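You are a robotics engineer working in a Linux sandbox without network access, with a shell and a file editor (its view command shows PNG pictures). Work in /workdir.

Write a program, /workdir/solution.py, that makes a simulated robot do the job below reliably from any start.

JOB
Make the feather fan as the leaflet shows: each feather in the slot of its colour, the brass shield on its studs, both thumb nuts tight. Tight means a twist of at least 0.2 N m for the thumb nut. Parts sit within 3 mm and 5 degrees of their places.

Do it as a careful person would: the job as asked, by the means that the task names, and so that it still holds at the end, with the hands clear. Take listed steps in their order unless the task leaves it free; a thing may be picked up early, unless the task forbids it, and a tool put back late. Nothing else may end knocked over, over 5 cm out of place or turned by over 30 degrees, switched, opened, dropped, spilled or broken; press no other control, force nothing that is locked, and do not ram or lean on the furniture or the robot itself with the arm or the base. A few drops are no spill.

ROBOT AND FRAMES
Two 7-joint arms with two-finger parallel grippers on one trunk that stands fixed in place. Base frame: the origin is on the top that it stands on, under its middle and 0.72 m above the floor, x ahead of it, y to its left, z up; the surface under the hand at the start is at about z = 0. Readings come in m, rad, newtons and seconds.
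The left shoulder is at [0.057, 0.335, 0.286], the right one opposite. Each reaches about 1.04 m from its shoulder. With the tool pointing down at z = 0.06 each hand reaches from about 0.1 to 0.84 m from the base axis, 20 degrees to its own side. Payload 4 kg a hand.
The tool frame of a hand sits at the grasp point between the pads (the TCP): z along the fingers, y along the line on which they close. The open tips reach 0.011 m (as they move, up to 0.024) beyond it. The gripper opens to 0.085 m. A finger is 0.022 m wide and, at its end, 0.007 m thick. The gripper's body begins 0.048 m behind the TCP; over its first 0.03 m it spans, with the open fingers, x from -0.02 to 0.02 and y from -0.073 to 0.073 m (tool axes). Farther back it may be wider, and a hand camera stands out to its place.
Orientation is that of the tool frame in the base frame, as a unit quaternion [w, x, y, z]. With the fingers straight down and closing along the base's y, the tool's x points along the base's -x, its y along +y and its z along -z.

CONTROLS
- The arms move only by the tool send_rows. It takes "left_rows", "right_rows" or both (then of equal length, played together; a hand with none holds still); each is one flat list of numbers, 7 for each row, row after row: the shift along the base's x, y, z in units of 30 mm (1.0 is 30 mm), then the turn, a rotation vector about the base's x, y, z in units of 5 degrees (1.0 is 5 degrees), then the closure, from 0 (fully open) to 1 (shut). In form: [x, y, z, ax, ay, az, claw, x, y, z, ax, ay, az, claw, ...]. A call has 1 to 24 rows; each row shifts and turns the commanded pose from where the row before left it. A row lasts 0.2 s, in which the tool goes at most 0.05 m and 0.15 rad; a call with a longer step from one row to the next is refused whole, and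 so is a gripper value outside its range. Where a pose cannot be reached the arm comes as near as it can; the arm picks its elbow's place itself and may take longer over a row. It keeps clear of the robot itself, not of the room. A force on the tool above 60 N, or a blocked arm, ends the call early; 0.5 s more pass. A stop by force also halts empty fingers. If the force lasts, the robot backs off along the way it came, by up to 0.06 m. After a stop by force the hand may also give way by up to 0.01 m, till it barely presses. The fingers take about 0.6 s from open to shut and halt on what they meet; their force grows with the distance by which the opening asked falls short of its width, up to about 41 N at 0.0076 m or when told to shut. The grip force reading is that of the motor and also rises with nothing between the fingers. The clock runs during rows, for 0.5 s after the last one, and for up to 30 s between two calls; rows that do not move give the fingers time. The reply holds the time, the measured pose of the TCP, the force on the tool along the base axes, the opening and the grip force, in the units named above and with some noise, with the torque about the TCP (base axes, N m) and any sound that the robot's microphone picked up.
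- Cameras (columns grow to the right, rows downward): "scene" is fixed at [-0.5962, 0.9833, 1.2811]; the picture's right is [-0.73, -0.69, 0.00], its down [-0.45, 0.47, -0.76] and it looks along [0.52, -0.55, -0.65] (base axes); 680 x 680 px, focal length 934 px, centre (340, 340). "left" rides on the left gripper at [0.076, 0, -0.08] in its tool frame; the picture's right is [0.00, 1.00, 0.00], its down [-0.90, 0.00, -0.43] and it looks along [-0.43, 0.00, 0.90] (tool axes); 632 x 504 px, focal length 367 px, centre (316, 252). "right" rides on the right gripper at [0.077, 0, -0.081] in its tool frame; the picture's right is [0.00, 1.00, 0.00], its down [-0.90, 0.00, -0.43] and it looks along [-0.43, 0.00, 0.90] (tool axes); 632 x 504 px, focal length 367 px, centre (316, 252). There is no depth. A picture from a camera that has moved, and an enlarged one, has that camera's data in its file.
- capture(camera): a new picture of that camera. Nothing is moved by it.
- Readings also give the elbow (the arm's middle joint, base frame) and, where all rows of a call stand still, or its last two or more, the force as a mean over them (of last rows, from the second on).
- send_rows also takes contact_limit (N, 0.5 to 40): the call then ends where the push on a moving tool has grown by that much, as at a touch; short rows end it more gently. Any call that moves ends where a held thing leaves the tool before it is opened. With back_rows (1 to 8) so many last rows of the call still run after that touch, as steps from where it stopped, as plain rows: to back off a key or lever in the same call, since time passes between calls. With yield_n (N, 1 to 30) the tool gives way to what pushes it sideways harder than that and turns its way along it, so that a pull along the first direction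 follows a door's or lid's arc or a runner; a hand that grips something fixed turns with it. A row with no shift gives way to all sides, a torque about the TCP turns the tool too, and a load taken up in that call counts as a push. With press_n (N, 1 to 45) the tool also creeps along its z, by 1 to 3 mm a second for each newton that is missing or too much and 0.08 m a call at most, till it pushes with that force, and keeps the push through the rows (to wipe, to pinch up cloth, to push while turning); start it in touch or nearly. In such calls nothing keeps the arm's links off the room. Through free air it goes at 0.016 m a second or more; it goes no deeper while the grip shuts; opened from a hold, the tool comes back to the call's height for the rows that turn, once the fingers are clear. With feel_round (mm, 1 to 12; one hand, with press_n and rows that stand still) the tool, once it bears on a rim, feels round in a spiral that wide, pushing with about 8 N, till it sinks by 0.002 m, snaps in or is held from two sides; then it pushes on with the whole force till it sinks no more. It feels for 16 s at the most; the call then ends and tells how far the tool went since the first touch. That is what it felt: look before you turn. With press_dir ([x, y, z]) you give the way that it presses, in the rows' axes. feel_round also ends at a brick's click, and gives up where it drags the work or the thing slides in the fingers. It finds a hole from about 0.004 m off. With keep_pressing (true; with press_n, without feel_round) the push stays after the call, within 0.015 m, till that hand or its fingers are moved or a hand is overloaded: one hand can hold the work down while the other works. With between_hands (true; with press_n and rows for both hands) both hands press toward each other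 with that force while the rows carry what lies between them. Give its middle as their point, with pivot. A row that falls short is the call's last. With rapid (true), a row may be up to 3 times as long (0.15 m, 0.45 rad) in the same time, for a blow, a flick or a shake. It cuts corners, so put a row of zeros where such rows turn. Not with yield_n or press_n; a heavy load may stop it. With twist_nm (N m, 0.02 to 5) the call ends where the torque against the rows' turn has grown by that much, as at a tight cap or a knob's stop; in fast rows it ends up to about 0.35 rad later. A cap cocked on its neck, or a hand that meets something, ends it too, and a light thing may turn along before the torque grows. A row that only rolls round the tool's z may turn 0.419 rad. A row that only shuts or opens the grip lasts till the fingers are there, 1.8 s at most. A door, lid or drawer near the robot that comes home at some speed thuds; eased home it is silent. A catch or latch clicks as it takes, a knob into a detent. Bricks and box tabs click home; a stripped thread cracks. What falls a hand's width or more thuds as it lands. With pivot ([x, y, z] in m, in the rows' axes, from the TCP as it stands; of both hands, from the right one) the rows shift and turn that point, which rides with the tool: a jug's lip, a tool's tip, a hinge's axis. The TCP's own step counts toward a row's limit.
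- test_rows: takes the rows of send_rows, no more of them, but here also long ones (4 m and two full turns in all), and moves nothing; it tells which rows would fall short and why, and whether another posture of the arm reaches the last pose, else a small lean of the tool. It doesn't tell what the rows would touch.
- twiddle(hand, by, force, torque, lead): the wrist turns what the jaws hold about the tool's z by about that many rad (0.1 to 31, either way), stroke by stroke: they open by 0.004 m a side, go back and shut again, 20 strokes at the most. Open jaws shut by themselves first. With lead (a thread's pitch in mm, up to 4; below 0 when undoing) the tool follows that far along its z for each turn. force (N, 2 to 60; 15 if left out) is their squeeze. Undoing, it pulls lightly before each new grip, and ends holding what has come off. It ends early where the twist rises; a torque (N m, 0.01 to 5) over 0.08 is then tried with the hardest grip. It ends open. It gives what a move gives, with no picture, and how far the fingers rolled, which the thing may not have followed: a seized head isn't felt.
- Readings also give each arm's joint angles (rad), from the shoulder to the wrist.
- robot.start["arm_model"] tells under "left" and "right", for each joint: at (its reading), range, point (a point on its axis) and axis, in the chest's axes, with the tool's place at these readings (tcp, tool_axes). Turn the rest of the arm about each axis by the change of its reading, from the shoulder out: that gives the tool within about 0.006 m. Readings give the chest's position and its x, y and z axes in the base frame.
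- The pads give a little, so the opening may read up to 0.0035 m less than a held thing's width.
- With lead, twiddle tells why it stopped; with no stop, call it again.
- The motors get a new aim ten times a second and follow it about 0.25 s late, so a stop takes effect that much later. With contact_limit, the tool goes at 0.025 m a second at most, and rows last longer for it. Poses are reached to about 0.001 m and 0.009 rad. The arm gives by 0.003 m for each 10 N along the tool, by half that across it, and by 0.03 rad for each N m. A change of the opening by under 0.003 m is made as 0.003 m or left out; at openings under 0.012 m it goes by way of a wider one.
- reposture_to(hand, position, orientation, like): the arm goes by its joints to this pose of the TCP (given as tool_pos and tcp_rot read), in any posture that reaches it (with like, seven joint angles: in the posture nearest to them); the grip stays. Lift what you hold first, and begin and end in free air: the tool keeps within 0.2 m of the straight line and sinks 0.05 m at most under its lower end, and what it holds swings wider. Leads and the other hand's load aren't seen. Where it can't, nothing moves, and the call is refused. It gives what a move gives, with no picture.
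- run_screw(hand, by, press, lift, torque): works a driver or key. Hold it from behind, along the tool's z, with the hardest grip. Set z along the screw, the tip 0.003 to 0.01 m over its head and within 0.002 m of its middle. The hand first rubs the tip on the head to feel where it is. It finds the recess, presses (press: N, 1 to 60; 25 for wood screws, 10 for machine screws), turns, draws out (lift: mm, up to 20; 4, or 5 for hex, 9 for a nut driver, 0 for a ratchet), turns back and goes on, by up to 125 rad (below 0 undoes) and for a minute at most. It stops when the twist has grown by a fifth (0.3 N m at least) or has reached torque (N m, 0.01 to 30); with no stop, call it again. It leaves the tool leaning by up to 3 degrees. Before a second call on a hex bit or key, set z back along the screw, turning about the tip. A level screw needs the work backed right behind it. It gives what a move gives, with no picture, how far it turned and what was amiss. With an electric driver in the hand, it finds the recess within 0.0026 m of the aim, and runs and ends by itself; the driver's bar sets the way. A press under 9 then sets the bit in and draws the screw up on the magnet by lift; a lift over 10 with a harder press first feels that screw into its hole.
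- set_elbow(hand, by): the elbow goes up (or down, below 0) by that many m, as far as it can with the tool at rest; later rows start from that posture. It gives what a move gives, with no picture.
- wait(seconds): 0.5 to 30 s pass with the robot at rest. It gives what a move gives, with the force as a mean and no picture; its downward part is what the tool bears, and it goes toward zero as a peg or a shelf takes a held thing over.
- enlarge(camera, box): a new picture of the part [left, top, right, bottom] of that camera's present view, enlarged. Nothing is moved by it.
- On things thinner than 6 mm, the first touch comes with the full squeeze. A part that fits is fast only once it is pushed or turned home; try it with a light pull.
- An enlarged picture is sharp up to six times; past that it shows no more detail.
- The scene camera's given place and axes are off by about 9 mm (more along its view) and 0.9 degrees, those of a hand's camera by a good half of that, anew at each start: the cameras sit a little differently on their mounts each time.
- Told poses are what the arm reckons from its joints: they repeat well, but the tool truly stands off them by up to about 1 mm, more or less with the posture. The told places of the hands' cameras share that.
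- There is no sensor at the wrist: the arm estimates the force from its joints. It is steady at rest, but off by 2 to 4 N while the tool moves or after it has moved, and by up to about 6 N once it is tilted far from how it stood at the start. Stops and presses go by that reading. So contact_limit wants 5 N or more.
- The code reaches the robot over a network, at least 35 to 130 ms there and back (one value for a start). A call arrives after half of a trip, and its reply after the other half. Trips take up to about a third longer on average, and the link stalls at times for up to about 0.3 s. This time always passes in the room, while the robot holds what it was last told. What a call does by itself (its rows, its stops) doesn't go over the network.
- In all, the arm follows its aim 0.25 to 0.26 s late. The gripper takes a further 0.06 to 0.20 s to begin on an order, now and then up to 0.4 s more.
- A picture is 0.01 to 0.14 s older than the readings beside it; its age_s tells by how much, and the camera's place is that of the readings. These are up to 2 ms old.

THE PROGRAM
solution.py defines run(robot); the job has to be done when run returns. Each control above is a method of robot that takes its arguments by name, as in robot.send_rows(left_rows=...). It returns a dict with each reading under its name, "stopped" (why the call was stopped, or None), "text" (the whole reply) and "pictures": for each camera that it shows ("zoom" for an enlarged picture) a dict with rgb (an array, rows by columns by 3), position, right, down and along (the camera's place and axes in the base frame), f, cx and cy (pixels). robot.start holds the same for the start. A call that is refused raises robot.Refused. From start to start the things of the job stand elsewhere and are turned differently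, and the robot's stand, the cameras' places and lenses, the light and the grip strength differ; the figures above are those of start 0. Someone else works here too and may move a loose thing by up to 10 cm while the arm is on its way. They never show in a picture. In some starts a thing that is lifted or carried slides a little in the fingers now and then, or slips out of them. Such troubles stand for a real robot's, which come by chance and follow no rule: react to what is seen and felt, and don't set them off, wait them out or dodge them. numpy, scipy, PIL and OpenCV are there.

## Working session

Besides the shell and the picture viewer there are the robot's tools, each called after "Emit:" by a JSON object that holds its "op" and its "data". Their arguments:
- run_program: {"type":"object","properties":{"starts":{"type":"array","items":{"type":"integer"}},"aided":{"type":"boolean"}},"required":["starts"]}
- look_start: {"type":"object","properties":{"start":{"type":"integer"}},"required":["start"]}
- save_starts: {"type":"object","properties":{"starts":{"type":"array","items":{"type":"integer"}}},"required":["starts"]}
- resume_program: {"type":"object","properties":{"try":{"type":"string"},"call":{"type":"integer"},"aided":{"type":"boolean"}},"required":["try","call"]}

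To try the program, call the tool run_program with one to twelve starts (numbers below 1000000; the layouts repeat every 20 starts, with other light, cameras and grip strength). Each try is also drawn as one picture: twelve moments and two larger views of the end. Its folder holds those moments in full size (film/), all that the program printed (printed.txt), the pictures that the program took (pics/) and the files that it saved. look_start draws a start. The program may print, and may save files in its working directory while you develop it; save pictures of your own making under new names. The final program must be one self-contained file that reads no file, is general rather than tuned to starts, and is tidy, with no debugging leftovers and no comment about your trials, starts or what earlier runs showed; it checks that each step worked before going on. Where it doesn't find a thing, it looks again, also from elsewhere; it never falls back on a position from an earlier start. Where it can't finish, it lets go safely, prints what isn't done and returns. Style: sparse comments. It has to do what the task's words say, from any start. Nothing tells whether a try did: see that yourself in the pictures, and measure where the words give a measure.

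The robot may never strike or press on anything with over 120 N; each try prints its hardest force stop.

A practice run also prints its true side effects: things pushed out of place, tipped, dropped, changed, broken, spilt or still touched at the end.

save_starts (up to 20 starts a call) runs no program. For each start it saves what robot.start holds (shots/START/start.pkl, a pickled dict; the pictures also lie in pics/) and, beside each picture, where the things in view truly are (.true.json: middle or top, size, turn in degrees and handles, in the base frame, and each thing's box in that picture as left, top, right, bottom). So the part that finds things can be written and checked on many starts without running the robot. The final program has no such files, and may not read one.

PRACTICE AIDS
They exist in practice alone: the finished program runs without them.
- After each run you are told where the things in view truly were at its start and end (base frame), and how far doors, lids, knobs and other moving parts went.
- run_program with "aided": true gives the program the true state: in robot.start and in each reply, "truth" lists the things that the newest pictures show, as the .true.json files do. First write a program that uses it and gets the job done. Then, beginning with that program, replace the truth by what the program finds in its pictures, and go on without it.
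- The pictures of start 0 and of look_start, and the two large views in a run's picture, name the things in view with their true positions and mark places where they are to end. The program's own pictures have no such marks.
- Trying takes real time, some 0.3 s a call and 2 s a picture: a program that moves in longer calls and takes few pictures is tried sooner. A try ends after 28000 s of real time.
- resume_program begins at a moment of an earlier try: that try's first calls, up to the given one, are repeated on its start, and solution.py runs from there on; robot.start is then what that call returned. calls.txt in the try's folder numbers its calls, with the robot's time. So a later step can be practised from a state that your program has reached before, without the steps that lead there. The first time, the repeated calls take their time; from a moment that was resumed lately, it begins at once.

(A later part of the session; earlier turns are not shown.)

```bash
cd /workdir/dev; wc -l k1.py w1.py v1.py v2.py j0.py j1.py; cat j1.py
```

```text
  391 k1.py
   93 w1.py
  248 v1.py
  164 v2.py
   90 j0.py
  713 j1.py
 1699 total


# ---- the job

WORKPLACE = np.array([[.1, -.55], [.55, .55]])
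OVERVIEWS = [(np.array([.33, y, 0]), .15) for y in (-.27, .27)]
PARKING = {hand: shift(.34, .52 * SIDE[hand], .34) @ pointing(-90 * SIDE[hand], 25) for hand in HANDS}
TRIAL_OFFSETS = .001 * np.array([(0, 0), (1.8, 0), (-1.8, 0), (3.6, 0), (-3.6, 0), (0, 2), (0, -2)])


class Job:
    def __init__(self, robot):
        self.rig = Rig(robot)
        self.cameras = Cameras(self.rig)
        self.rows = [[Socket(on_arch(x, angle), colour, angle) for angle, colour in row.items()] for x, row in ROWS]
        self.slots, self.holes = sum(self.rows, []), []
        self.foot, self.surveyed = np.eye(4), False
        self.loose, self.fitted = {SHIELD.name: [], NUT.name: []}, []
        self.hand = self.bound_for = self.started = self.last_place = None
        self.pushes, self.parked = [], {}
        for hand in HANDS:
            q, grade, _ = self.rig.postures(hand, [PARKING[hand]], self.fixed())
            elbow = self.rig.arms[hand].forward(q)[1][:, 3, 2]
            self.parked[hand] = q[np.argmax(3 * grade + 2 * elbow - .1 * np.abs(q[:, [0, 2]]).sum(1))]

    # -- room to move

    def far(self):
        return max(s.pose[0, 3] for s in self.holes + self.slots) + .15 if self.surveyed else WORKPLACE[1, 0]

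    def fixed(self):
        """All but the feathers. A ramp stands for whatever lies beyond the parts, a slab for what is not yet seen."""
        far = self.far()
        ramp = [rod((far + .17 * t, -.6, .265 * t), (far + .17 * t, .6, .265 * t), .025, 36) for t in np.linspace(0, 1, 10)]
        if not self.surveyed:
            return np.vstack([MAST, slab((.2, far), WORKPLACE[:, 1], .19, .04)] + ramp)
        pairs = combinations_with_replacement([hole.pose for hole in self.holes], 2)
        parts = [(self.foot, FOOT_SHAPE)] + [((a + b) / 2, RACK_SHAPE) for a, b in pairs if norm(a - b) < .073]
        parts += [(T, part.shape) for part in (SHIELD, NUT) for T in self.loose[part.name]]
        parts += [(self.foot @ T, part.shape) for part, T in self.fitted]
        return np.vstack([MAST] + ramp + [placed(T, shape) for T, shape in parts])

    def standing(self):
        return [s for s in self.holes + self.slots if s.holds]

    def world(self):
        return np.vstack([self.fixed()] + [placed(s.feather_pose(), FEATHERS[s.holds].shape) for s in self.standing()])

    def grade(self, hand, path, opening, world, floor=BOARD):
        """1 if the hand can follow the path with room to spare, 0 if not at all."""
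        bodies = {h: self.rig.body(h, self.parked[h]) for h in HANDS}
        near = np.vstack([world] + [body[:6] for body in bodies.values()])
        room = (hand_gap(path, opening, near, floor).min() + .002) / .004
        if room <= 0:
            return 0
        return min(room, self.rig.postures(hand, path, np.vstack([world, bodies[OTHER[hand]]]))[1].max(initial=0))

    def park(self, hand):
        rig = self.rig
        if norm(rig.pose(hand) - PARKING[hand]) > .05 and not rig.take_up(hand, [self.parked[hand]], self.world()):
            rig.travel(hand, [PARKING[hand]], self.world())

    def go(self, hand, path, opening=None, then=None):
        self.park(OTHER[hand])
        self.hand = hand
        if opening is not None:
            self.rig.open(hand, opening)
        self.rig.travel(hand, path, self.world(), then)

    # -- looking

    def look(self, hand, at, size):
        picture = self.cameras.take(hand, at, size)
        for socket in self.standing():
            picture.hide([COLLAR[socket.holds], VANE[socket.holds]], socket.feather_pose())
        return picture

    def views(self, hand, places, size):
        """Pictures from those of the places that can be reached, from farther off where feathers are in the way."""
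        for target, heading, tilt, distance in places:
            poses = np.array([viewpoint(target, heading, tilt, distance + more) for more in np.arange(0, .15, .015)])
            clear = np.min([hand_gap(poses, opening, self.world(), BOARD) for opening in (0, .085)], 0) > .02
            try:
                self.go(hand, [poses[np.argmax(clear) if clear.any() else -1]])
            except NoWay:
                continue
            self.rig.open(hand, .085)
            yield self.look(hand, target, size)

    def look_over(self, centre, reach):
        """Pictures of the table round a point, from above and aslant."""
        places = [(centre + side * reach * Y, 0, -22, .36) for side in (-1, 1)]
        places += [(centre, heading, 0, .38) for heading in (0, -60, 60, -120, 120)]
        return list(islice(self.views(HANDS[int(centre[1] < 0)], places, 1), 3))

    def searches(self):
        """Pictures from ever other places, beginning where the last part was handled."""
        first = [] if self.last_place is None else [(np.r_[np.clip(self.last_place[:2], *WORKPLACE), 0], .08)]
        for centre, reach in first + OVERVIEWS:
            pictures = self.look_over(centre, reach)
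            if pictures:
                yield pictures, np.minimum(around(centre, .2 + reach), (self.far(), np.inf))

    def sight_dots(self, picture, area):
        fits = [align([picture], DOTS, T, (1.5, 1.5, 4, 1, 1, 1), T @ shift(*DOT_CENTRES.mean(0)))
                for score, T in find_foot([picture], area) if score > .4]
        return fits[0] if fits else (None, 0)

    def move_foot(self, pose):
        for slot in self.slots:
            slot.pose = pose @ inv(self.foot) @ slot.pose
        self.foot = pose

    def follow_foot(self):
        centre = self.foot[:3, 3]
        places = [(centre, *view, .36) for view in ((0, 0), (0, -22), (-45, 0), (45, 0))]
        for picture in self.views(HANDS[int(centre[1] > 0)], places, .45):
            pose, seen = self.sight_dots(picture, around(centre, .2))
            if seen > .35:
                if norm(apply(pose, DOT_CENTRES) - apply(self.foot, DOT_CENTRES), axis=1).max() > .004:
                    change = level(pose, 0) @ inv(self.foot)
                    self.move_foot(level(pose, 0))
                    self.follow_board(change)
                return

    def follow_board(self, change):
        """Sees whether the board, with its racks and loose parts, has moved along with the foot."""
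        pictures = [picture for overview in OVERVIEWS for picture in self.look_over(*overview)]
        probes = [(np.vstack([apply(hole.pose, points) for hole in self.holes]), *rest) for points, *rest in RACK_PROBES]
        change = search(pictures, probes, np.array([np.eye(4), change]), (1, 1, 0, 0, 0, .2), 1)[0][1]
        for hole in self.holes:
            hole.pose = change @ hole.pose
        self.loose = {name: [change @ T for T in poses] for name, poses in self.loose.items()}

    def survey(self):
        self.holes, self.loose = [], {SHIELD.name: [], NUT.name: []}
        pictures = [picture for centre, reach in OVERVIEWS for picture in self.look_over(centre, reach)]
        foot, seen = best_of(self.sight_dots(picture, WORKPLACE) for picture in pictures)
        if seen < .3:
            raise Mishap('the foot is not in sight')
        self.move_foot(level(foot, 0))
        for hand in HANDS:
            top, sightings = apply(self.foot, DOT_CENTRES.mean(0)), []
            places = [(top, *view, .27) for view in ((0, -22), (0, 12), (-50, 0), (50, 0), (-90, 0), (90, 0))]
            for picture in self.views(hand, places, .22):
                pose, seen = self.sight_dots(picture, around(top, .08))
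                if seen > .3:
                    sightings.append((picture, picture.project(apply(pose, DOT_CENTRES))))
                if len(sightings) == 4:
                    break
            self.move_foot(self.cameras.calibrate(hand, sightings, self.foot))
        for picture in pictures:
            picture.pose = picture.told @ self.cameras.mount[picture.hand]
        for colour, n in Counter(slot.colour for slot in self.slots).items():
            found = [T for score, T in find_standing(pictures, WORKPLACE, colour)[:n] if score > .65]
            self.holes += [Socket(T, holds=colour) for T in found]
            for picture, T in product(pictures, found):
                picture.hide([VANE[colour]], T)
        if len(self.holes) < len(self.slots) / 2:
            raise Mishap('the racks are not in sight')
        places = np.array([hole.pose[:3, 3] for hole in self.holes])
        steps = places[np.argsort(norm(places[:, None] - places, axis=2))[:, 1]] - places
        across = np.median(steps * np.sign(steps @ self.foot[:3, 1])[:, None], 0)
        for hole in self.holes:
            hole.pose = hole.pose @ turn(Z, np.degrees(np.arctan2(-across[0], across[1])))
        for part in (SHIELD, NUT):
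            self.seek(part, pictures, WORKPLACE)
        self.surveyed = True

    def refit(self, picture, look, spread):
        """Corrects where the hand's load sits between the fingers."""
        load, tool = self.rig.load[picture.hand], self.rig.pose(picture.hand)
        load.pose = inv(tool) @ align([picture], look, tool @ load.pose, spread, tool @ PADS)[0]

    def held(self, hand):
        return self.rig.pose(hand) @ self.rig.load[hand].pose

    # -- feathers

    def missing(self):
        return list((Counter(s.colour for s in self.slots) - Counter(s.holds for s in self.standing())).elements())

    def fill(self, row):
        """A fallen feather that cannot be got at waits until the others have left the racks."""
        for _ in range(5):
            if not any(self.recover(colour) for colour in set(self.missing())):
                break
        planner, open_row = Planner(self.rig, self.fixed(), self.parked), list(row)
        for colour in self.missing():
            spare = planner.spare(self.holes, open_row, colour)
            open_row = [slot for slot in open_row if slot is not spare]
        for source, target, hand, grasp in planner.plan(self.holes, open_row, self.slots):
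            self.transfer(source, target, hand, feather_grasp(*grasp))
        if not all(slot.holds for slot in row):
            raise Mishap(f'a {self.missing()[0]} feather lies out of reach')

    def transfer(self, source, target, hand, grasp):
        colour, (off, over, home, back) = source.holds, feather_path(source.pose, grasp)
        self.go(hand, [off, back, home, over], GRASP_OPENING, feather_path(target.pose, grasp))
        source.holds, self.bound_for = None, target
        if source.colour:
            pose = self.sight_seated(hand, colour, source.feather_pose())
        else:
            pose = self.sight_racked(hand, colour, source.pose)
            source.pose = level(pose, RACK)
        self.draw(hand, colour, pose, grasp)
        self.deliver(hand, colour, target, grasp)

    def sight_racked(self, hand, colour, pose):
        picture = self.look(hand, apply(pose, .015 * Z), .09)
        pose, seen = align([picture], [COLLAR[colour]], pose, (3, 3, .5, 0, 0, 0))
        if seen < .1 or seen + share([picture], apply(pose, COLLAR_AXIS), colour) / 2 < .3:
            raise Mishap(f'the {colour} feather is not in its rack')
        return pose

    def sight_seated(self, hand, colour, pose):
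        picture, look = self.look(hand, apply(pose, .015 * Z), .09), 2 * [COLLAR[colour]] + [VANE[colour]]
        pose, seen = align([picture], look, pose, (.6, .6, 4, 3, 1.5, 0), pose @ shift(z=-.005))
        if seen < .17:
            raise Mishap(f'the {colour} feather does not stand where it was put')
        return pose

    def draw(self, hand, colour, pose, grasp):
        rig, (off, _, home, back) = self.rig, feather_path(pose, grasp)
        rig.open(hand, GRASP_OPENING)
        rig.glide(hand, back, home, step=.01)
        rig.seize(hand, FEATHERS[colour], pose, grasp)
        try:
            rig.glide(hand, pose @ shift(z=.035) @ grasp, step=.008)
        except Mishap:
            rig.load[hand] = None
            rig.glide(hand, home, step=.003, contact_limit=6)
            raise
        rig.glide(hand, off, step=.012)

    def deliver(self, hand, colour, socket, grasp):
        rig = self.rig
        self.go(hand, feather_path(socket.pose, grasp))
        for _ in range(3):
            try:
                seat = self.insert(hand, colour, socket)
            except Mishap:
                rig.move(hand, .05 * socket.pose[:3, 2])
                raise
            rest = Socket(seat, angle=socket.angle).feather_pose()
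            self.release(hand, rest, feather_path(seat, grasp)[0])
            pose = self.sight_seated(hand, colour, rest)
            if (inv(seat) @ pose)[2, 3] < (.001 if socket.colour else .002):
                socket.holds = colour
                return
            self.draw(hand, colour, pose, grasp)
        raise Mishap(f'the {colour} feather does not stay down')

    def release(self, hand, rest, off):
        """Opens as far as the neighbours allow. The feather sags to its rest; a pad that it leant on would drag it up."""
        tool, world = self.rig.pose(hand), self.world()
        sag = np.clip(apply(rest - self.held(hand), .019 * Z) @ tool[:3, 1], -.002, .002)
        way_out = lambda aside: [tool @ shift(y=aside), tool @ shift(y=aside, z=-.028)]

        def room(opening, aside):
            own = opening / 2 - .006 - max(abs(aside - .4 * sag), abs(aside - 1.2 * sag))
            return min(own, hand_gap(way_out(aside), opening, world, BOARD).min() + .002)

        opening, aside = max(product(np.linspace(RELEASE_OPENING, GRASP_OPENING, 4), np.linspace(-.002, .002, 9)),
                             key=lambda way: room(*way))
        self.rig.open(hand, opening)
        self.rig.glide(hand, *way_out(aside), off, step=.008)

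    def insert(self, hand, colour, socket):
        rig, load, seat = self.rig, self.rig.load[hand], socket.pose
        height = lambda: (inv(seat) @ self.held(hand))[2, 3]
        gripped, first_miss = self.sight_tang(hand, colour, load.pose), 0
        x, y, _ = seat[:3, :3].T @ rig.pose(hand)[:3, 2]
        ahead = unit(np.array([x, y, 0]))
        for far, aside in TRIAL_OFFSETS:
            offset = far * np.sign(first_miss) * ahead + aside * np.cross(Z, ahead)
            tool = lambda u: seat @ shift(*offset + u * Z) @ inv(load.pose)
            rig.glide(hand, tool(TANG + .006), step=.012)
            self.sight_tang(hand, colour, gripped)
            if socket.colour and hand_gap(feather_path(seat, inv(load.pose))[1:], .012, self.world(), BOARD).min() < -.0035:
                raise Mishap(f'the {colour} feather has turned too far in the fingers')
            seat = self.sight_socket(hand, colour, socket)
            rig.glide(hand, tool(TANG + .003))
            entered = rig.glide(hand, tool(TANG - .007), step=.0012, contact_limit=10)
            if entered:
                rig.glide(hand, tool(-.003), step=.003, contact_limit=9)
                if height() > .002:
                    self.rock(hand, seat)
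< truncated lines 297-453 >
...01 * Z], part[:, 3], world)[0]
        futile = [way for place, way in self.pushes if norm(place - pose[:3, 3]) < .006]
        for heading, length, aside in product(range(0, 360, 15), (.02, .035, .05, .07), (-.007, 0, .007)):
            plough = shift(*apply(pose, .015 * Z)) @ turn(Z, heading) @ shift(y=aside)
            move = length * plough[:3, 0]
            gain = min(.022, room(stem[:4], move)) - room(stem[:4], 0)
            if gain > .003 and min(room(stem, t * move) for t in (.25, .5, .75, 1)) > min(0, room(stem, 0)) - .002:
                x, y, _, radius = placed(inv(plough), stem).T
                start = plough @ shift((x - radius)[np.abs(y) < .011 + radius].min() - .009, 0, -.001)
                # A push toward the tang is the steadier one: the vane trails behind.
                merit = gain - .1 * length - .3 * abs(aside) - .004 * pose[:3, 2] @ unit(move) + .004 * rig.random.random()
                merit -= .03 * sum(way @ unit(move) > .7 for way in futile)
                ways.append((merit, start, move + .003 * unit(move)))
        leans = [np.eye(4)] + [turn(axis, angle) for axis in (X, Y) for angle in (-22, 22)]
        for (_, start, move), lean, side, hand in product(sorted(ways, key=lambda way: -way[0]), leans, (-90, 90), HANDS):
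            low = start @ lean @ pointing(side, 0) @ shift(z=-fingertip(0))
            path = [shift(z=.07) @ low, low, shift(*move / 2) @ low, shift(*move) @ low]
            if self.grade(hand, path, 0, world, floor) > .5:
                self.pushes.append((pose[:3, 3], unit(move)))
                self.go(hand, path, 0)
                rig.glide(hand, shift(z=.01) @ low, step=.008, contact_limit=8)
                rig.reach_for(hand, shift(z=-.008) @ low)
                rig.move(hand, .001 * Z)
                rig.move(hand, move, step=.004, contact_limit=9)
                rig.move(hand, .06 * Z)
                self.last_place = path[-1][:3, 3]
                return True
        return False

    # -- shield and nuts

    def seek(self, part, pictures, area):
        for pose in part.find(pictures, area):
            known = [(other, T) for other in (SHIELD, NUT) for T in self.loose[other.name]]
            known += [(other, self.foot @ T) for other, T in self.fitted if other is part]
            gaps = [ball_gap(pose[None, None, :3, 3], 0, placed(T, other.shape))[0] for other, T in known]
            if min(gaps, default=1) > .008 and sum(other is part for other, _ in known) < part.number:
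                self.loose[part.name].append(pose)

    def fetch(self, part, grasps, placing):
        """Picks up a loose part with the first hand and grasp that also suit the path placing(grasp)."""
        rig, known = self.rig, self.loose[part.name]
        for pictures, area in () if known else self.searches():
            self.seek(part, pictures, area)
            if known:
                break
        if not known:
            raise Mishap(f'a {part.name} is not to be found')
        pose, world = known[0], self.world()
        inward = .06 * (self.foot[:2, 3] - pose[:2, 3]) / max(norm(self.foot[:2, 3] - pose[:2, 3]), .2)
        descent = lambda T: [shift(*inward, .09) @ T, shift(z=.03) @ T, T, shift(*inward, .045) @ T]
        floor, opening = min(BOARD, (pose @ inv(part.rest))[2, 3] + .002), part.width + .012
        best = 0, 0, None, None
        for grasp, hand in product(grasps, HANDS):
            if best[0] < 1 and (grade := self.grade(hand, descent(pose @ grasp), opening, world, floor)):
                both = min(grade, self.grade(hand, placing(grasp), opening, world))
                best = max(best, (round(both, 1), grade, hand, grasp), key=lambda way: way[:2])
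        both, grade, hand, grasp = best
        if not grade:
            known.pop(0)
            raise Mishap(f'the {part.name} lies out of reach')
        self.go(hand, descent(pose @ grasp), .06, placing(grasp))
        known.pop(0)
        for leg, spread in ((1, (3, 3, 1, .5, .5, 2)), (2, (1.5, 1.5, .7, .5, .5, 1))):
            picture = self.look(hand, pose[:3, 3], .08 + 2 * np.abs(part.shape[:, 1]).max())
            pose, seen = align([picture], part.look, pose, spread)
            if seen < .3:
                raise Mishap(f'the {part.name} is not where it was')
            rig.open(hand, (.06, opening)[leg - 1])
            rig.glide(hand, descent(pose @ grasp)[leg], step=.005, contact_limit=10)
        rig.seize(hand, part, pose, grasp)
        rig.glide(hand, *descent(pose @ grasp)[1::2], step=.01)
        if not both:
            raise Mishap(f'the {part.name} has to be laid down and taken anew')
        return hand, grasp

    def sight_studs(self, picture, part, studs):
        picture.hide(part.look, self.held(picture.hand))
        foot, seen = align([picture], studs, self.foot, (1.2, 1.2, .3, 0, 0, .3))
        return foot if seen > .2 else self.foot

    def feel_round(self, hand):
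        self.rig.send(hand, [np.zeros(6)] * 2, press_n=8, feel_round=4, press_dir=[0, 0, -1])

    def fit_shield(self):
        rig, seat = self.rig, self.foot @ SHIELD_SEAT
        placing = lambda grasp: [shift(z=z) @ seat @ grasp for z in (.06, .02, 0)]
        hand, grasp = self.fetch(SHIELD, [shield_grasp(*way) for way in BRASS_GRASPS], placing)
        aside = (inv(seat) @ self.held(hand))[1, 3]
        for y in (.2, .1):
            via = seat @ shift(-.006, y * np.sign(aside), .027) @ grasp
            if abs(aside) > y + .03 and self.grade(hand, [via], SHIELD.width, self.world()) > .5:
                self.go(hand, [via], then=placing(grasp))
        self.go(hand, placing(grasp))
        load = rig.load[hand]
        for x, y in TRIAL_OFFSETS[[0, 0, 1, 2, 5, 6]] / 2:
            tool = lambda z: seat @ shift(x, y, z) @ inv(load.pose)
            picture = self.look(hand, self.held(hand)[:3, 3], 1)
            for spread in ((2, .7, 2, 2, 5, 5), (1, .5, 1, 1, 2, 1)):
                self.refit(picture, SHIELD_LOOK, spread)
            seat = self.sight_studs(picture, SHIELD, STUD_LOOK) @ SHIELD_SEAT
            rig.glide(hand, tool(.022), step=.01)
            self.refit(self.look(hand, self.held(hand)[:3, 3], 1), SHIELD_LOOK, (1, .5, 1, 1, 2, 1))
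            rig.glide(hand, tool(.02))
            if not rig.glide(hand, tool(.011), step=.001, contact_limit=6):
                self.feel_round(hand)
            if self.held(hand)[2, 3] < STUD_TOP - .003:
                rig.move(hand, (MARBLE - .002 - self.held(hand)[2, 3]) * Z, step=.002, contact_limit=7)
            if self.held(hand)[2, 3] < MARBLE + .004:
                break
            rig.move(hand, (MARBLE + .06 - self.held(hand)[2, 3]) * Z)
        else:
            raise Mishap('the shield does not go onto its studs')
        rig.open(hand, .034)
        rig.move(hand, .05 * Z)
        pose, seen = align([self.look(hand, seat[:3, 3], 1)], SHIELD_LOOK, seat, (1, 1, 2.5, 1.5, 1.5, .7))
        if seen < .25 or np.abs(apply(pose, SHIELD_SHAPE[:, :3]) - apply(seat, SHIELD_SHAPE[:, :3])).mean(0).max() > .0045:
            raise Mishap('the shield does not lie flat on the foot')
        self.fitted.append((SHIELD, inv(self.foot) @ seat))

    def stroke(self, axis):
        """Tool poses: standing off a stud, then the start, the middle and the end of one turning stroke."""
        poses = [level(axis, NUT_SEAT + .001) @ nut_grasp(heading, 8, .0075) for heading in (40, 0, -40)]
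        return [shift(-.01, 0, .045) @ poses[0]] + poses

    def sight_nut(self, hand, axis):
        """How far the nut on this stud still stands above the shield."""
        picture = self.look(hand, level(axis, NUT_SEAT)[:3, 3], .07)
        fits = [align([picture], NUT_LOOK, level(axis, NUT_SEAT + gap), (.5, .5, 2, 0, 0, 0)) for gap in (0, .003, .006)]
        pose, seen = best_of(fits)
        if seen < .2:
            raise Mishap('the thumb nut is not on its stud')
        return pose[2, 3] - NUT_SEAT

    def start_nut(self, n):
        rig, axis = self.rig, self.foot @ shift(*STUDS[n])
        hand, _ = self.fetch(NUT, [nut_grasp(*way) for way in BRASS_GRASPS], lambda grasp: self.stroke(axis))
        load = rig.load[hand]
        self.go(hand, self.stroke(axis))
        for x, y in TRIAL_OFFSETS[[0, 0, 1, 2, 5, 6]]:
            picture = self.look(hand, self.held(hand)[:3, 3] - .015 * Z, .1)
            self.refit(picture, NUT_LOOK, (2, .5, 2, .5, 4, 0))
            axis = self.sight_studs(picture, NUT, STUD_LOOK[n:n + 1]) @ shift(*STUDS[n])
            above = frame(self.held(hand)[:3, :3], axis[:3, 3] + (x, y, 0))
            rig.glide(hand, level(above, STUD_TOP + NUT_HEIGHT + .003) @ inv(load.pose), step=.01)
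            if not rig.glide(hand, level(above, STUD_TOP + NUT_HEIGHT - .006) @ inv(load.pose), step=.001, contact_limit=6):
                self.feel_round(hand)
            if self.held(hand)[2, 3] < STUD_TOP + NUT_HEIGHT - .004:
                break
            rig.glide(hand, self.stroke(axis)[0], step=.008)
        else:
            raise Mishap('the thumb nut does not go onto its stud')
        axis = frame(self.foot[:3, :3], self.held(hand)[:3, 3])
        rig.open(hand, .034)
        rig.glide(hand, shift(z=.015) @ rig.pose(hand), self.stroke(axis)[0], step=.01)
        gap = self.sight_nut(hand, axis)
        if gap > .0105:
            raise Mishap('the thumb nut stays on top of its stud')
        self.fitted.append((NUT, inv(self.foot) @ level(axis, NUT_SEAT + .006)))
        self.started = hand, gap

    def tighten(self):
        """Turns the nut that was put on last until it has come down and stops the twist, stroke after stroke."""
        rig, (hand, first), axis = self.rig, self.started, self.foot @ self.fitted[-1][1]
        off, *stroke = path = self.stroke(axis)
        strokes = stops = 0
        for _ in range(8):
            self.go(hand, path, .034)
            down = self.sight_nut(hand, axis) < max(.003, first - .003)
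            if stops > 2 and (down or strokes > 22) or down and strokes > 39:
                return
            rig.glide(hand, shift(z=.015) @ stroke[0], stroke[0], step=.01)
            for _ in range(8):
                strokes += 1
                stopped = not rig.glide(hand, *stroke[1:], opening=0, twist_nm=.45)
                rig.glide(hand, stroke[0], opening=.034)
                stops += stopped
                if stopped and stops > 2:
                    break
            rig.glide(hand, shift(z=.015) @ stroke[0], off, step=.01)
        raise Mishap('the thumb nut does not come down tight')

    # -- when a step goes wrong

    def let_go(self):
        """Sets down what the working hand holds, and draws the hand back."""
        rig, hand = self.rig, self.hand
        if hand is None:
            return
        load = rig.load[hand]
        if load and load.part.colour and abs(load.width - load.part.width) < .0013 and not load.shelved:
            self.shelve(hand, load)
        if rig.load[hand] and load.width > .001:
            self.set_down(hand, load)
        self.last_place = rig.pose(hand)[:3, 3]
        if not rig.asked[hand]:
            rig.open(hand, max(rig.opening(hand) + .006, RELEASE_OPENING))
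        if self.last_place[2] < .2:
            back = rig.pose(hand) @ shift(z=-.03)
            rig.glide(hand, back, shift(z=.03) @ back, step=.006, contact_limit=10)
        self.hand = None

    def shelve(self, hand, load):
        load.shelved, grasp, world = True, inv(load.pose), self.world()
        for hole in sorted(self.holes, key=lambda hole: norm((hole.pose - self.held(hand))[:3, 3])):
            if not hole.holds and self.grade(hand, feather_path(hole.pose, grasp), RELEASE_OPENING, world) > .1:
                return self.deliver(hand, load.part.colour, hole, grasp)

    def set_down(self, hand, load):
        """Lays the load on a free spot of the board, where it can be taken up well."""
        rig, part, world = self.rig, load.part, self.world()
        if abs(load.width - part.width) > .002 and load.shape is part.shape:
            load.shape = part.shape + [0, 0, 0, .012]
            if part.colour:
                # A feather that slides off its collar is caught by the quill, its vane flat between the pads.
                load.pose = inv(shift(z=.025) @ feather_grasp(90, np.degrees(np.arccos(-load.pose[2, 2]))))
            rig.move(hand, .06 * Z, contact_limit=8)
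        rest = laid_down(inv(load.pose)) if part.colour else part.rest
        tool = rest @ inv(load.pose)
        tool[2, 3] += max(0, .002 - hand_gap(tool, load.width + .006, world[:0], 0)[0])
        places = np.array([shift(*self.foot[:2, 3] + (x, y), BOARD) @ turn(Z, yaw) for x, y, yaw in
                           product(np.arange(-.06, .1, .02), np.arange(-.36, .37, .02), range(0, 360, 30))])
        lying = apply(rest, part.shape[::5, :3]) @ places[:, :3, :3].transpose(0, 2, 1) + places[:, None, :3, 3]
        room = ball_gap(lying * [1, 1, 0] + .02 * Z, 0, world) + .006 * rig.random.random(len(places))
        handy = lambda place: any(all(self.grade(h, approach(place @ T), part.width + .006, world) > .6
                                      for T in part.retakes) for h in HANDS)
        for choosy in (True, False):
            for place in places[np.argsort(-room)[:min(400, (room > .02).sum())]]:
                path = [shift(z=.08) @ place @ tool, place @ tool]
                if self.grade(hand, path, load.width + .006, world) > .6 and (not choosy or handy(place)):
                    self.go(hand, path)
                    rig.glide(hand, path[1], step=.004, contact_limit=6)
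                    return
        raise Mishap(f'there is no room to set the {part.name} down')

    def persist(self, step, *arguments):
        for attempt in range(14):
            try:
                if attempt:
                    self.let_go()
                    if self.surveyed:
                        self.follow_foot()
                step(*arguments)
                return True
            except (Mishap, self.rig.robot.Refused) as mishap:
                print(mishap)
                self.rig.setbacks += [self.rig.aim] * bool(self.rig.aim)
        return False

    def withdraw(self):
        self.let_go()
        for hand in HANDS:
            self.park(hand)


def run(robot):
    job = Job(robot)
    steps = [('finding the parts', job.survey),
             ('the long feathers', job.fill, job.rows[0]),
             ('the short feathers', job.fill, job.rows[1]),
             ('the shield', job.fit_shield),
             ('putting on the first thumb nut', job.start_nut, 0),
             ('tightening the first thumb nut', job.tighten),
             ('putting on the second thumb nut', job.start_nut, 1),
             ('tightening the second thumb nut', job.tighten)]
    while steps and job.persist(*steps[0][1:]):
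        steps.pop(0)
    job.persist(job.withdraw)
    print('Not done: ' + ', '.join(step[0] for step in steps) if steps else 'The fan is finished.')
```

```bash
cd /workdir/dev; cat v2.py
```

```text
# ---- how the parts look

def fingers(opening):
    return [Solid(box(*b)) for b in hand_boxes(opening)[:10] + [-.0007, .0007]]


def vane_edge(colour, margin=0.):
    t, half = np.array([(0, 2.5), (.25, 10), (.4, 14), (.55, 16.2), (.67, 16.6), (.8, 15), (.9, 12), (.97, 8), (1, 3)]).T
    return np.array([[0, side * (h / 1000 + margin), z] for side in (-1, 1)
                     for h, z in zip(half, .028 + t * (LENGTH[colour] - .028))])


COLLAR_AXIS = np.linspace((0, 0, .007), (0, 0, .022), 3)


def feather_probes(colour):
    edge, outside, collar = vane_edge(colour), vane_edge(colour, .006), COLLAR_AXIS
    return [(np.vstack([collar[:1], edge[[1, 10, 2, 11, 3, 12, 4, 13, 6, 15]] * [1, .55, 1]]), colour, .6), (collar, colour, .4),
            (np.r_[outside[1:8:2], outside[10:17:2], [[0, 0, LENGTH[colour] + .007]]], colour, -.5),
            (np.r_[ring(.012, .012, 4), ring(.012, .03, 4)][1::2], colour, -.3), (-collar[:2], 'white', .2)]


DOTS = [mark(on_arch(x - .007, angle, .0752), lathe((.0032, 0)), colour) for x, row in ROWS for angle, colour in row.items()]
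DOT_CENTRES = np.array([dot.points.mean(0) for dot in DOTS])
MOUTH = box((-.0032, .0032), (-.0042, .0042), [0])
ARCH_MARKS = DOTS + [mark(on_arch(x, angle), MOUTH, 'dark') for x, row in ROWS for angle in row]
FOOT_PROBES = [(np.array([m.points.mean(0) for m in ARCH_MARKS if m.paint == paint]), paint, weight)
               for paint, weight in dict(green=.2, blue=.2, yellow=.2, red=.2, dark=.2).items()]
FOOT_PROBES += [(points + [.014, 0, 0], paint, -weight) for points, paint, weight in FOOT_PROBES]
HOLE_MARKS = 2 * [mark(np.eye(4), .94 * MOUTH, None)] + [mark(np.eye(4), box((-.0128, .0128), (-.06, .06), [0]), 'wood')]
RIM = np.vstack([np.linspace(MOUTH[a], MOUTH[b], 4, endpoint=False) for a, b in ((0, 1), (1, 3), (3, 2), (2, 0))])
HOLE_PROBES = [(np.vstack([.4 * RIM, .75 * RIM]), 'shade', 1), (np.vstack([1.2 * RIM, 1.45 * RIM]), 'shade', -1)]
RACK_PROBES = HOLE_PROBES + [(box((-.01, .01), (-.015, .015), [0]), 'wood', .3), (box((-.016, .016), [0], [0]), 'wood', -.3)]
FOOT_BULK = [Solid(box((-.067, .067), (-.122, .122), (BOARD, MARBLE))),
             Solid([on_arch(x, angle)[:3, 3] for x in (.008, .06) for angle in range(-70, 71, 10)])]
STUD_LOOK = [Solid(lathe((.003, 0), (.003, .015), (.0023, .016)) + stud, 'brass') for stud in STUDS]

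TANG_FACES = facets(np.vstack([box((-.00253, .00253), (-.00353, .00353), (.0039 - TANG, .003)),
                               box((-.0011, .0011), (-.0019, .0019), [-TANG])]), 'grey')
COLLAR = {c: Solid(lathe((.004, .0025), (.006, .00465), (.006, .0255), (.0028, .03)), c) for c in LENGTH}
VANE = {c: Solid(np.vstack([vane_edge(c) + side * .0004 * X for side in (-1, 1)]), c) for c in LENGTH}

SHIELD_LOOK = [Solid(box((-.0197, .032), (-.082, .082), (0, .0025)), 'brass'),
               Solid([[x, .0463 * np.cos(a), .0026 + .0463 * np.sin(a)] for x in (.029, .032)
                      for a in np.linspace(0, np.pi, 17)], 'brass'),
               Solid(lathe((.009, .009), (.009, .019), (.0063, .022)), 'brass')]
SHIELD_LOOK += [mark(shift(-.006, y, .0025), lathe((.0037, 0)), None) for y in STUDS[:, 1]]
SHIELD_PROBES = [(box((-.015, .005, .024), (-.077, -.04, .04, .077), [.0025]), 'brass', 1),
                 (box([-.026], (-.07, -.03, .03, .07), [0]), 'brass', -.3), (box([.039], (-.07, .07), [0]), 'brass', -.2),
                 (box((-.01, .02), (-.089, .089), [0]), 'brass', -.3), (box([-.006], STUDS[:, 1], [.002]), 'brass', -.2)]
NUT_LOOK = [Solid(lathe((.0123, 0), (.0128, -.001), (.0128, -.008), (.0123, -.009)), 'brass'),
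            mark(np.eye(4), lathe((.0123, 0)), 'brass'), mark(np.eye(4), lathe((.0033, 0)), 'dark')]
NUT_PROBES = [(ring(.008), 'brass', .7), (np.zeros((1, 3)), 'dark', .3), (ring(.021, -.004), 'brass', -.6)]
YAWS = [turn(Z, a) for a in range(0, 360, 4)]


def find_foot(pictures, area):
    blue = FOOT_PROBES[1][0][0]
    poses = spread_out(spots(pictures, 'blue', .008, area, [blue[2]], 600, .002), YAWS, blue)
    return search(pictures, FOOT_PROBES, poses, (1.5, 1.5, 1.5, 0, 0, 2), 1)


def find_hole(pictures, pose):
    poses = np.array([pose @ shift(x, y) for x, y in product(np.linspace(-.006, .006, 13), repeat=2)])
    return search(pictures, HOLE_PROBES, poses, (.5, .5, 0, 0, 0, 0), 1)[0][1]


def find_standing(pictures, area, colour):
    probes = [(np.linspace((0, 0, .008), (0, 0, .024), 3), colour, .7), (ring(.0095), 'wood', .3), (ring(.012, .02), colour, -.4)]
    poses = spread_out(spots(pictures, colour, .012, area, [RACK + .018], 3000, .002), [np.eye(4)], .018 * Z)
    return search(pictures, probes, poses, (1, 1, 0, 0, 0, 0), 4)


def find_feather(pictures, area, colour):
    turns = [yaw @ turn(Y, lean) @ turn(Z, roll) for yaw in YAWS[::2]
             for lean, roll in ((30, 45), (55, 0), (75, 0), (90, 0), (110, 0), (55, 90), (75, 90), (95, 90))]
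    places = spots(pictures, colour, .025, area, BOARD + np.array([.003, .025, .05, .08, .11]), 600, .005)
    poses = spread_out(places, turns, .65 * LENGTH[colour] * Z)
    return search(pictures, feather_probes(colour), poses[poses[:, 2, 3] > 0], (3, 3, 4, 3, 4, 10), 6)


def find_in_sockets(pictures, sockets, colour):
    """A feather that stands in one of the sockets, if only by the tip of its tang."""
    poses = [socket.pose @ turn(X, a) @ turn(Y, b) @ shift(z=up)
             for socket, a, b, up in product(sockets, (-14, 0, 14), (-14, 0, 14), (0, .012))]
    return search(pictures, feather_probes(colour), np.array(poses), (1, 1, 2, 2, 2, 3), 1)


def find_shield(pictures, area):
    places = spots(pictures, 'brass', .04, area, BOARD + np.array([.0025, .0105, .025, .04]), 2000, .006)
    poses = spread_out(places, YAWS, np.array([0, .04, .0025]))
    leans = [np.eye(4), turn(X, 15), turn(X, -15), turn(Y, 22), turn(Y, -22)]
    fits = [pin_down(pictures, SHIELD_PROBES, SHIELD_LOOK, level(T, T[2, 3]) @ leans, (4, 4, 6, 4, 6, 3))
            for score, T in search(pictures, SHIELD_PROBES, poses, (3, 3, 2, 2, 2, 2), 2) if score > .5]
    pose, seen = best_of(fits)
    if seen < .37 or pose[2, 2] < .8:
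        return []
    return [level(pose, pose[2, 3]) if pose[2, 2] > .996 else pose]


def find_nuts(pictures, area):
    places = spots(pictures, 'brass', .022, area, NUT_HEIGHT + np.array([0, BOARD, MARBLE]), 6000, .0025)
    found = search(pictures, NUT_PROBES, spread_out(places, [np.eye(4)], .008 * X), (1, 1, 1, 0, 0, 0), 4)
    fits = [align(pictures, NUT_LOOK, T, (2, 2, 2, 0, 0, 0)) for score, T in found if score > .42]
    return [pose for pose, seen in fits if seen > .28]


# berth: the room it is given when carried; retakes: grasps that serve once it has been laid at the origin
Part = namedtuple('Part', 'name shape width berth retakes look colour number find rest', defaults=[None] * 4)
FEATHERS = {colour: Part(f'{colour} feather', feather_shape(colour), .0117, .022,
                         [turn(Z, yaw) @ shift(-.04, 0, .007) @ turn(Y, 90) @ low_grasp(0, 38) for yaw in (-8, 8)],
                         TANG_FACES + 2 * [COLLAR[colour]] + [VANE[colour]], colour) for colour in LENGTH}
SHIELD = Part('shield', SHIELD_SHAPE, .0177, .007, [shield_grasp(heading, 8) for heading in (-15, 15)],
              SHIELD_LOOK, None, 1, find_shield, shift(z=.001))
NUT = Part('thumb nut', NUT_SHAPE, .0254, .01, [shift(z=NUT_HEIGHT) @ nut_grasp(heading, 8) for heading in (-30, 30)],
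           NUT_LOOK, None, 2, find_nuts, shift(z=NUT_HEIGHT + .001))


def viewpoint(target, heading, tilt, distance):
    return shift(*target) @ pointing(heading, tilt) @ frame(CAMERA[:3, :3]) @ shift(z=-distance) @ inv(CAMERA)


def around(point, reach):
    return point[:2] - reach, point[:2] + reach


class Cameras:
    """The hands' cameras; mount is how far each truly sits off its told place."""

    def __init__(self, rig):
        self.rig, self.mount, self.cast = rig, dict.fromkeys(HANDS, np.eye(4)), {}

    def take(self, hand, at, size, masks=10):
        robot, tool = self.rig.robot, self.rig.pose(hand)
        lens = robot.start['pictures'][hand]
        whole, local = np.array(lens['rgb'].shape[1::-1]), apply(inv(tool @ CAMERA @ self.mount[hand]), at)
        half = whole / 2 * max(lens['f'] * size / abs(local[2]) / whole[0], 1 / 6)
        if half[0] < .45 * whole[0]:
            middle = np.clip(lens['f'] * local[:2] / local[2] + [lens['cx'], lens['cy']], half, whole - half)
            reply = robot.enlarge(camera=hand, box=np.r_[middle - half, middle + half].astype(int).tolist())
        else:
            reply = robot.capture(camera=hand)
        data, = reply['pictures'].values()
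        if hand not in self.cast:
            self.cast[hand] = colour_cast(data['rgb'])
        return Picture(data, hand, self.mount[hand], self.cast[hand]).hide(fingers(self.rig.opening(hand))[:masks], tool)

    def calibrate(self, hand, sightings, foot):
        """Fits the camera's mount and the foot's place to pictures of the coloured dots from several sides."""
        moved = lambda v: foot @ nudge([*v[6:8], 0, 0, 0, v[8]])

        def errors(v):
            for picture, _ in sightings:
                picture.pose = picture.told @ nudge(v)
            off = [(picture.project(apply(moved(v), DOT_CENTRES)) - dots) / picture.f for picture, dots in sightings]
            return np.r_[250 * np.ravel(off), 30 * v[:3], 20 * v[3:6]]

        best = least_squares(errors, np.zeros(9), x_scale=.01)
        if len(sightings) < 3 or best.fun.std() > .5:
            raise Mishap(f'the {hand} camera has no good views of the foot')
        self.mount[hand] = nudge(best.x)
        return moved(best.x)
```

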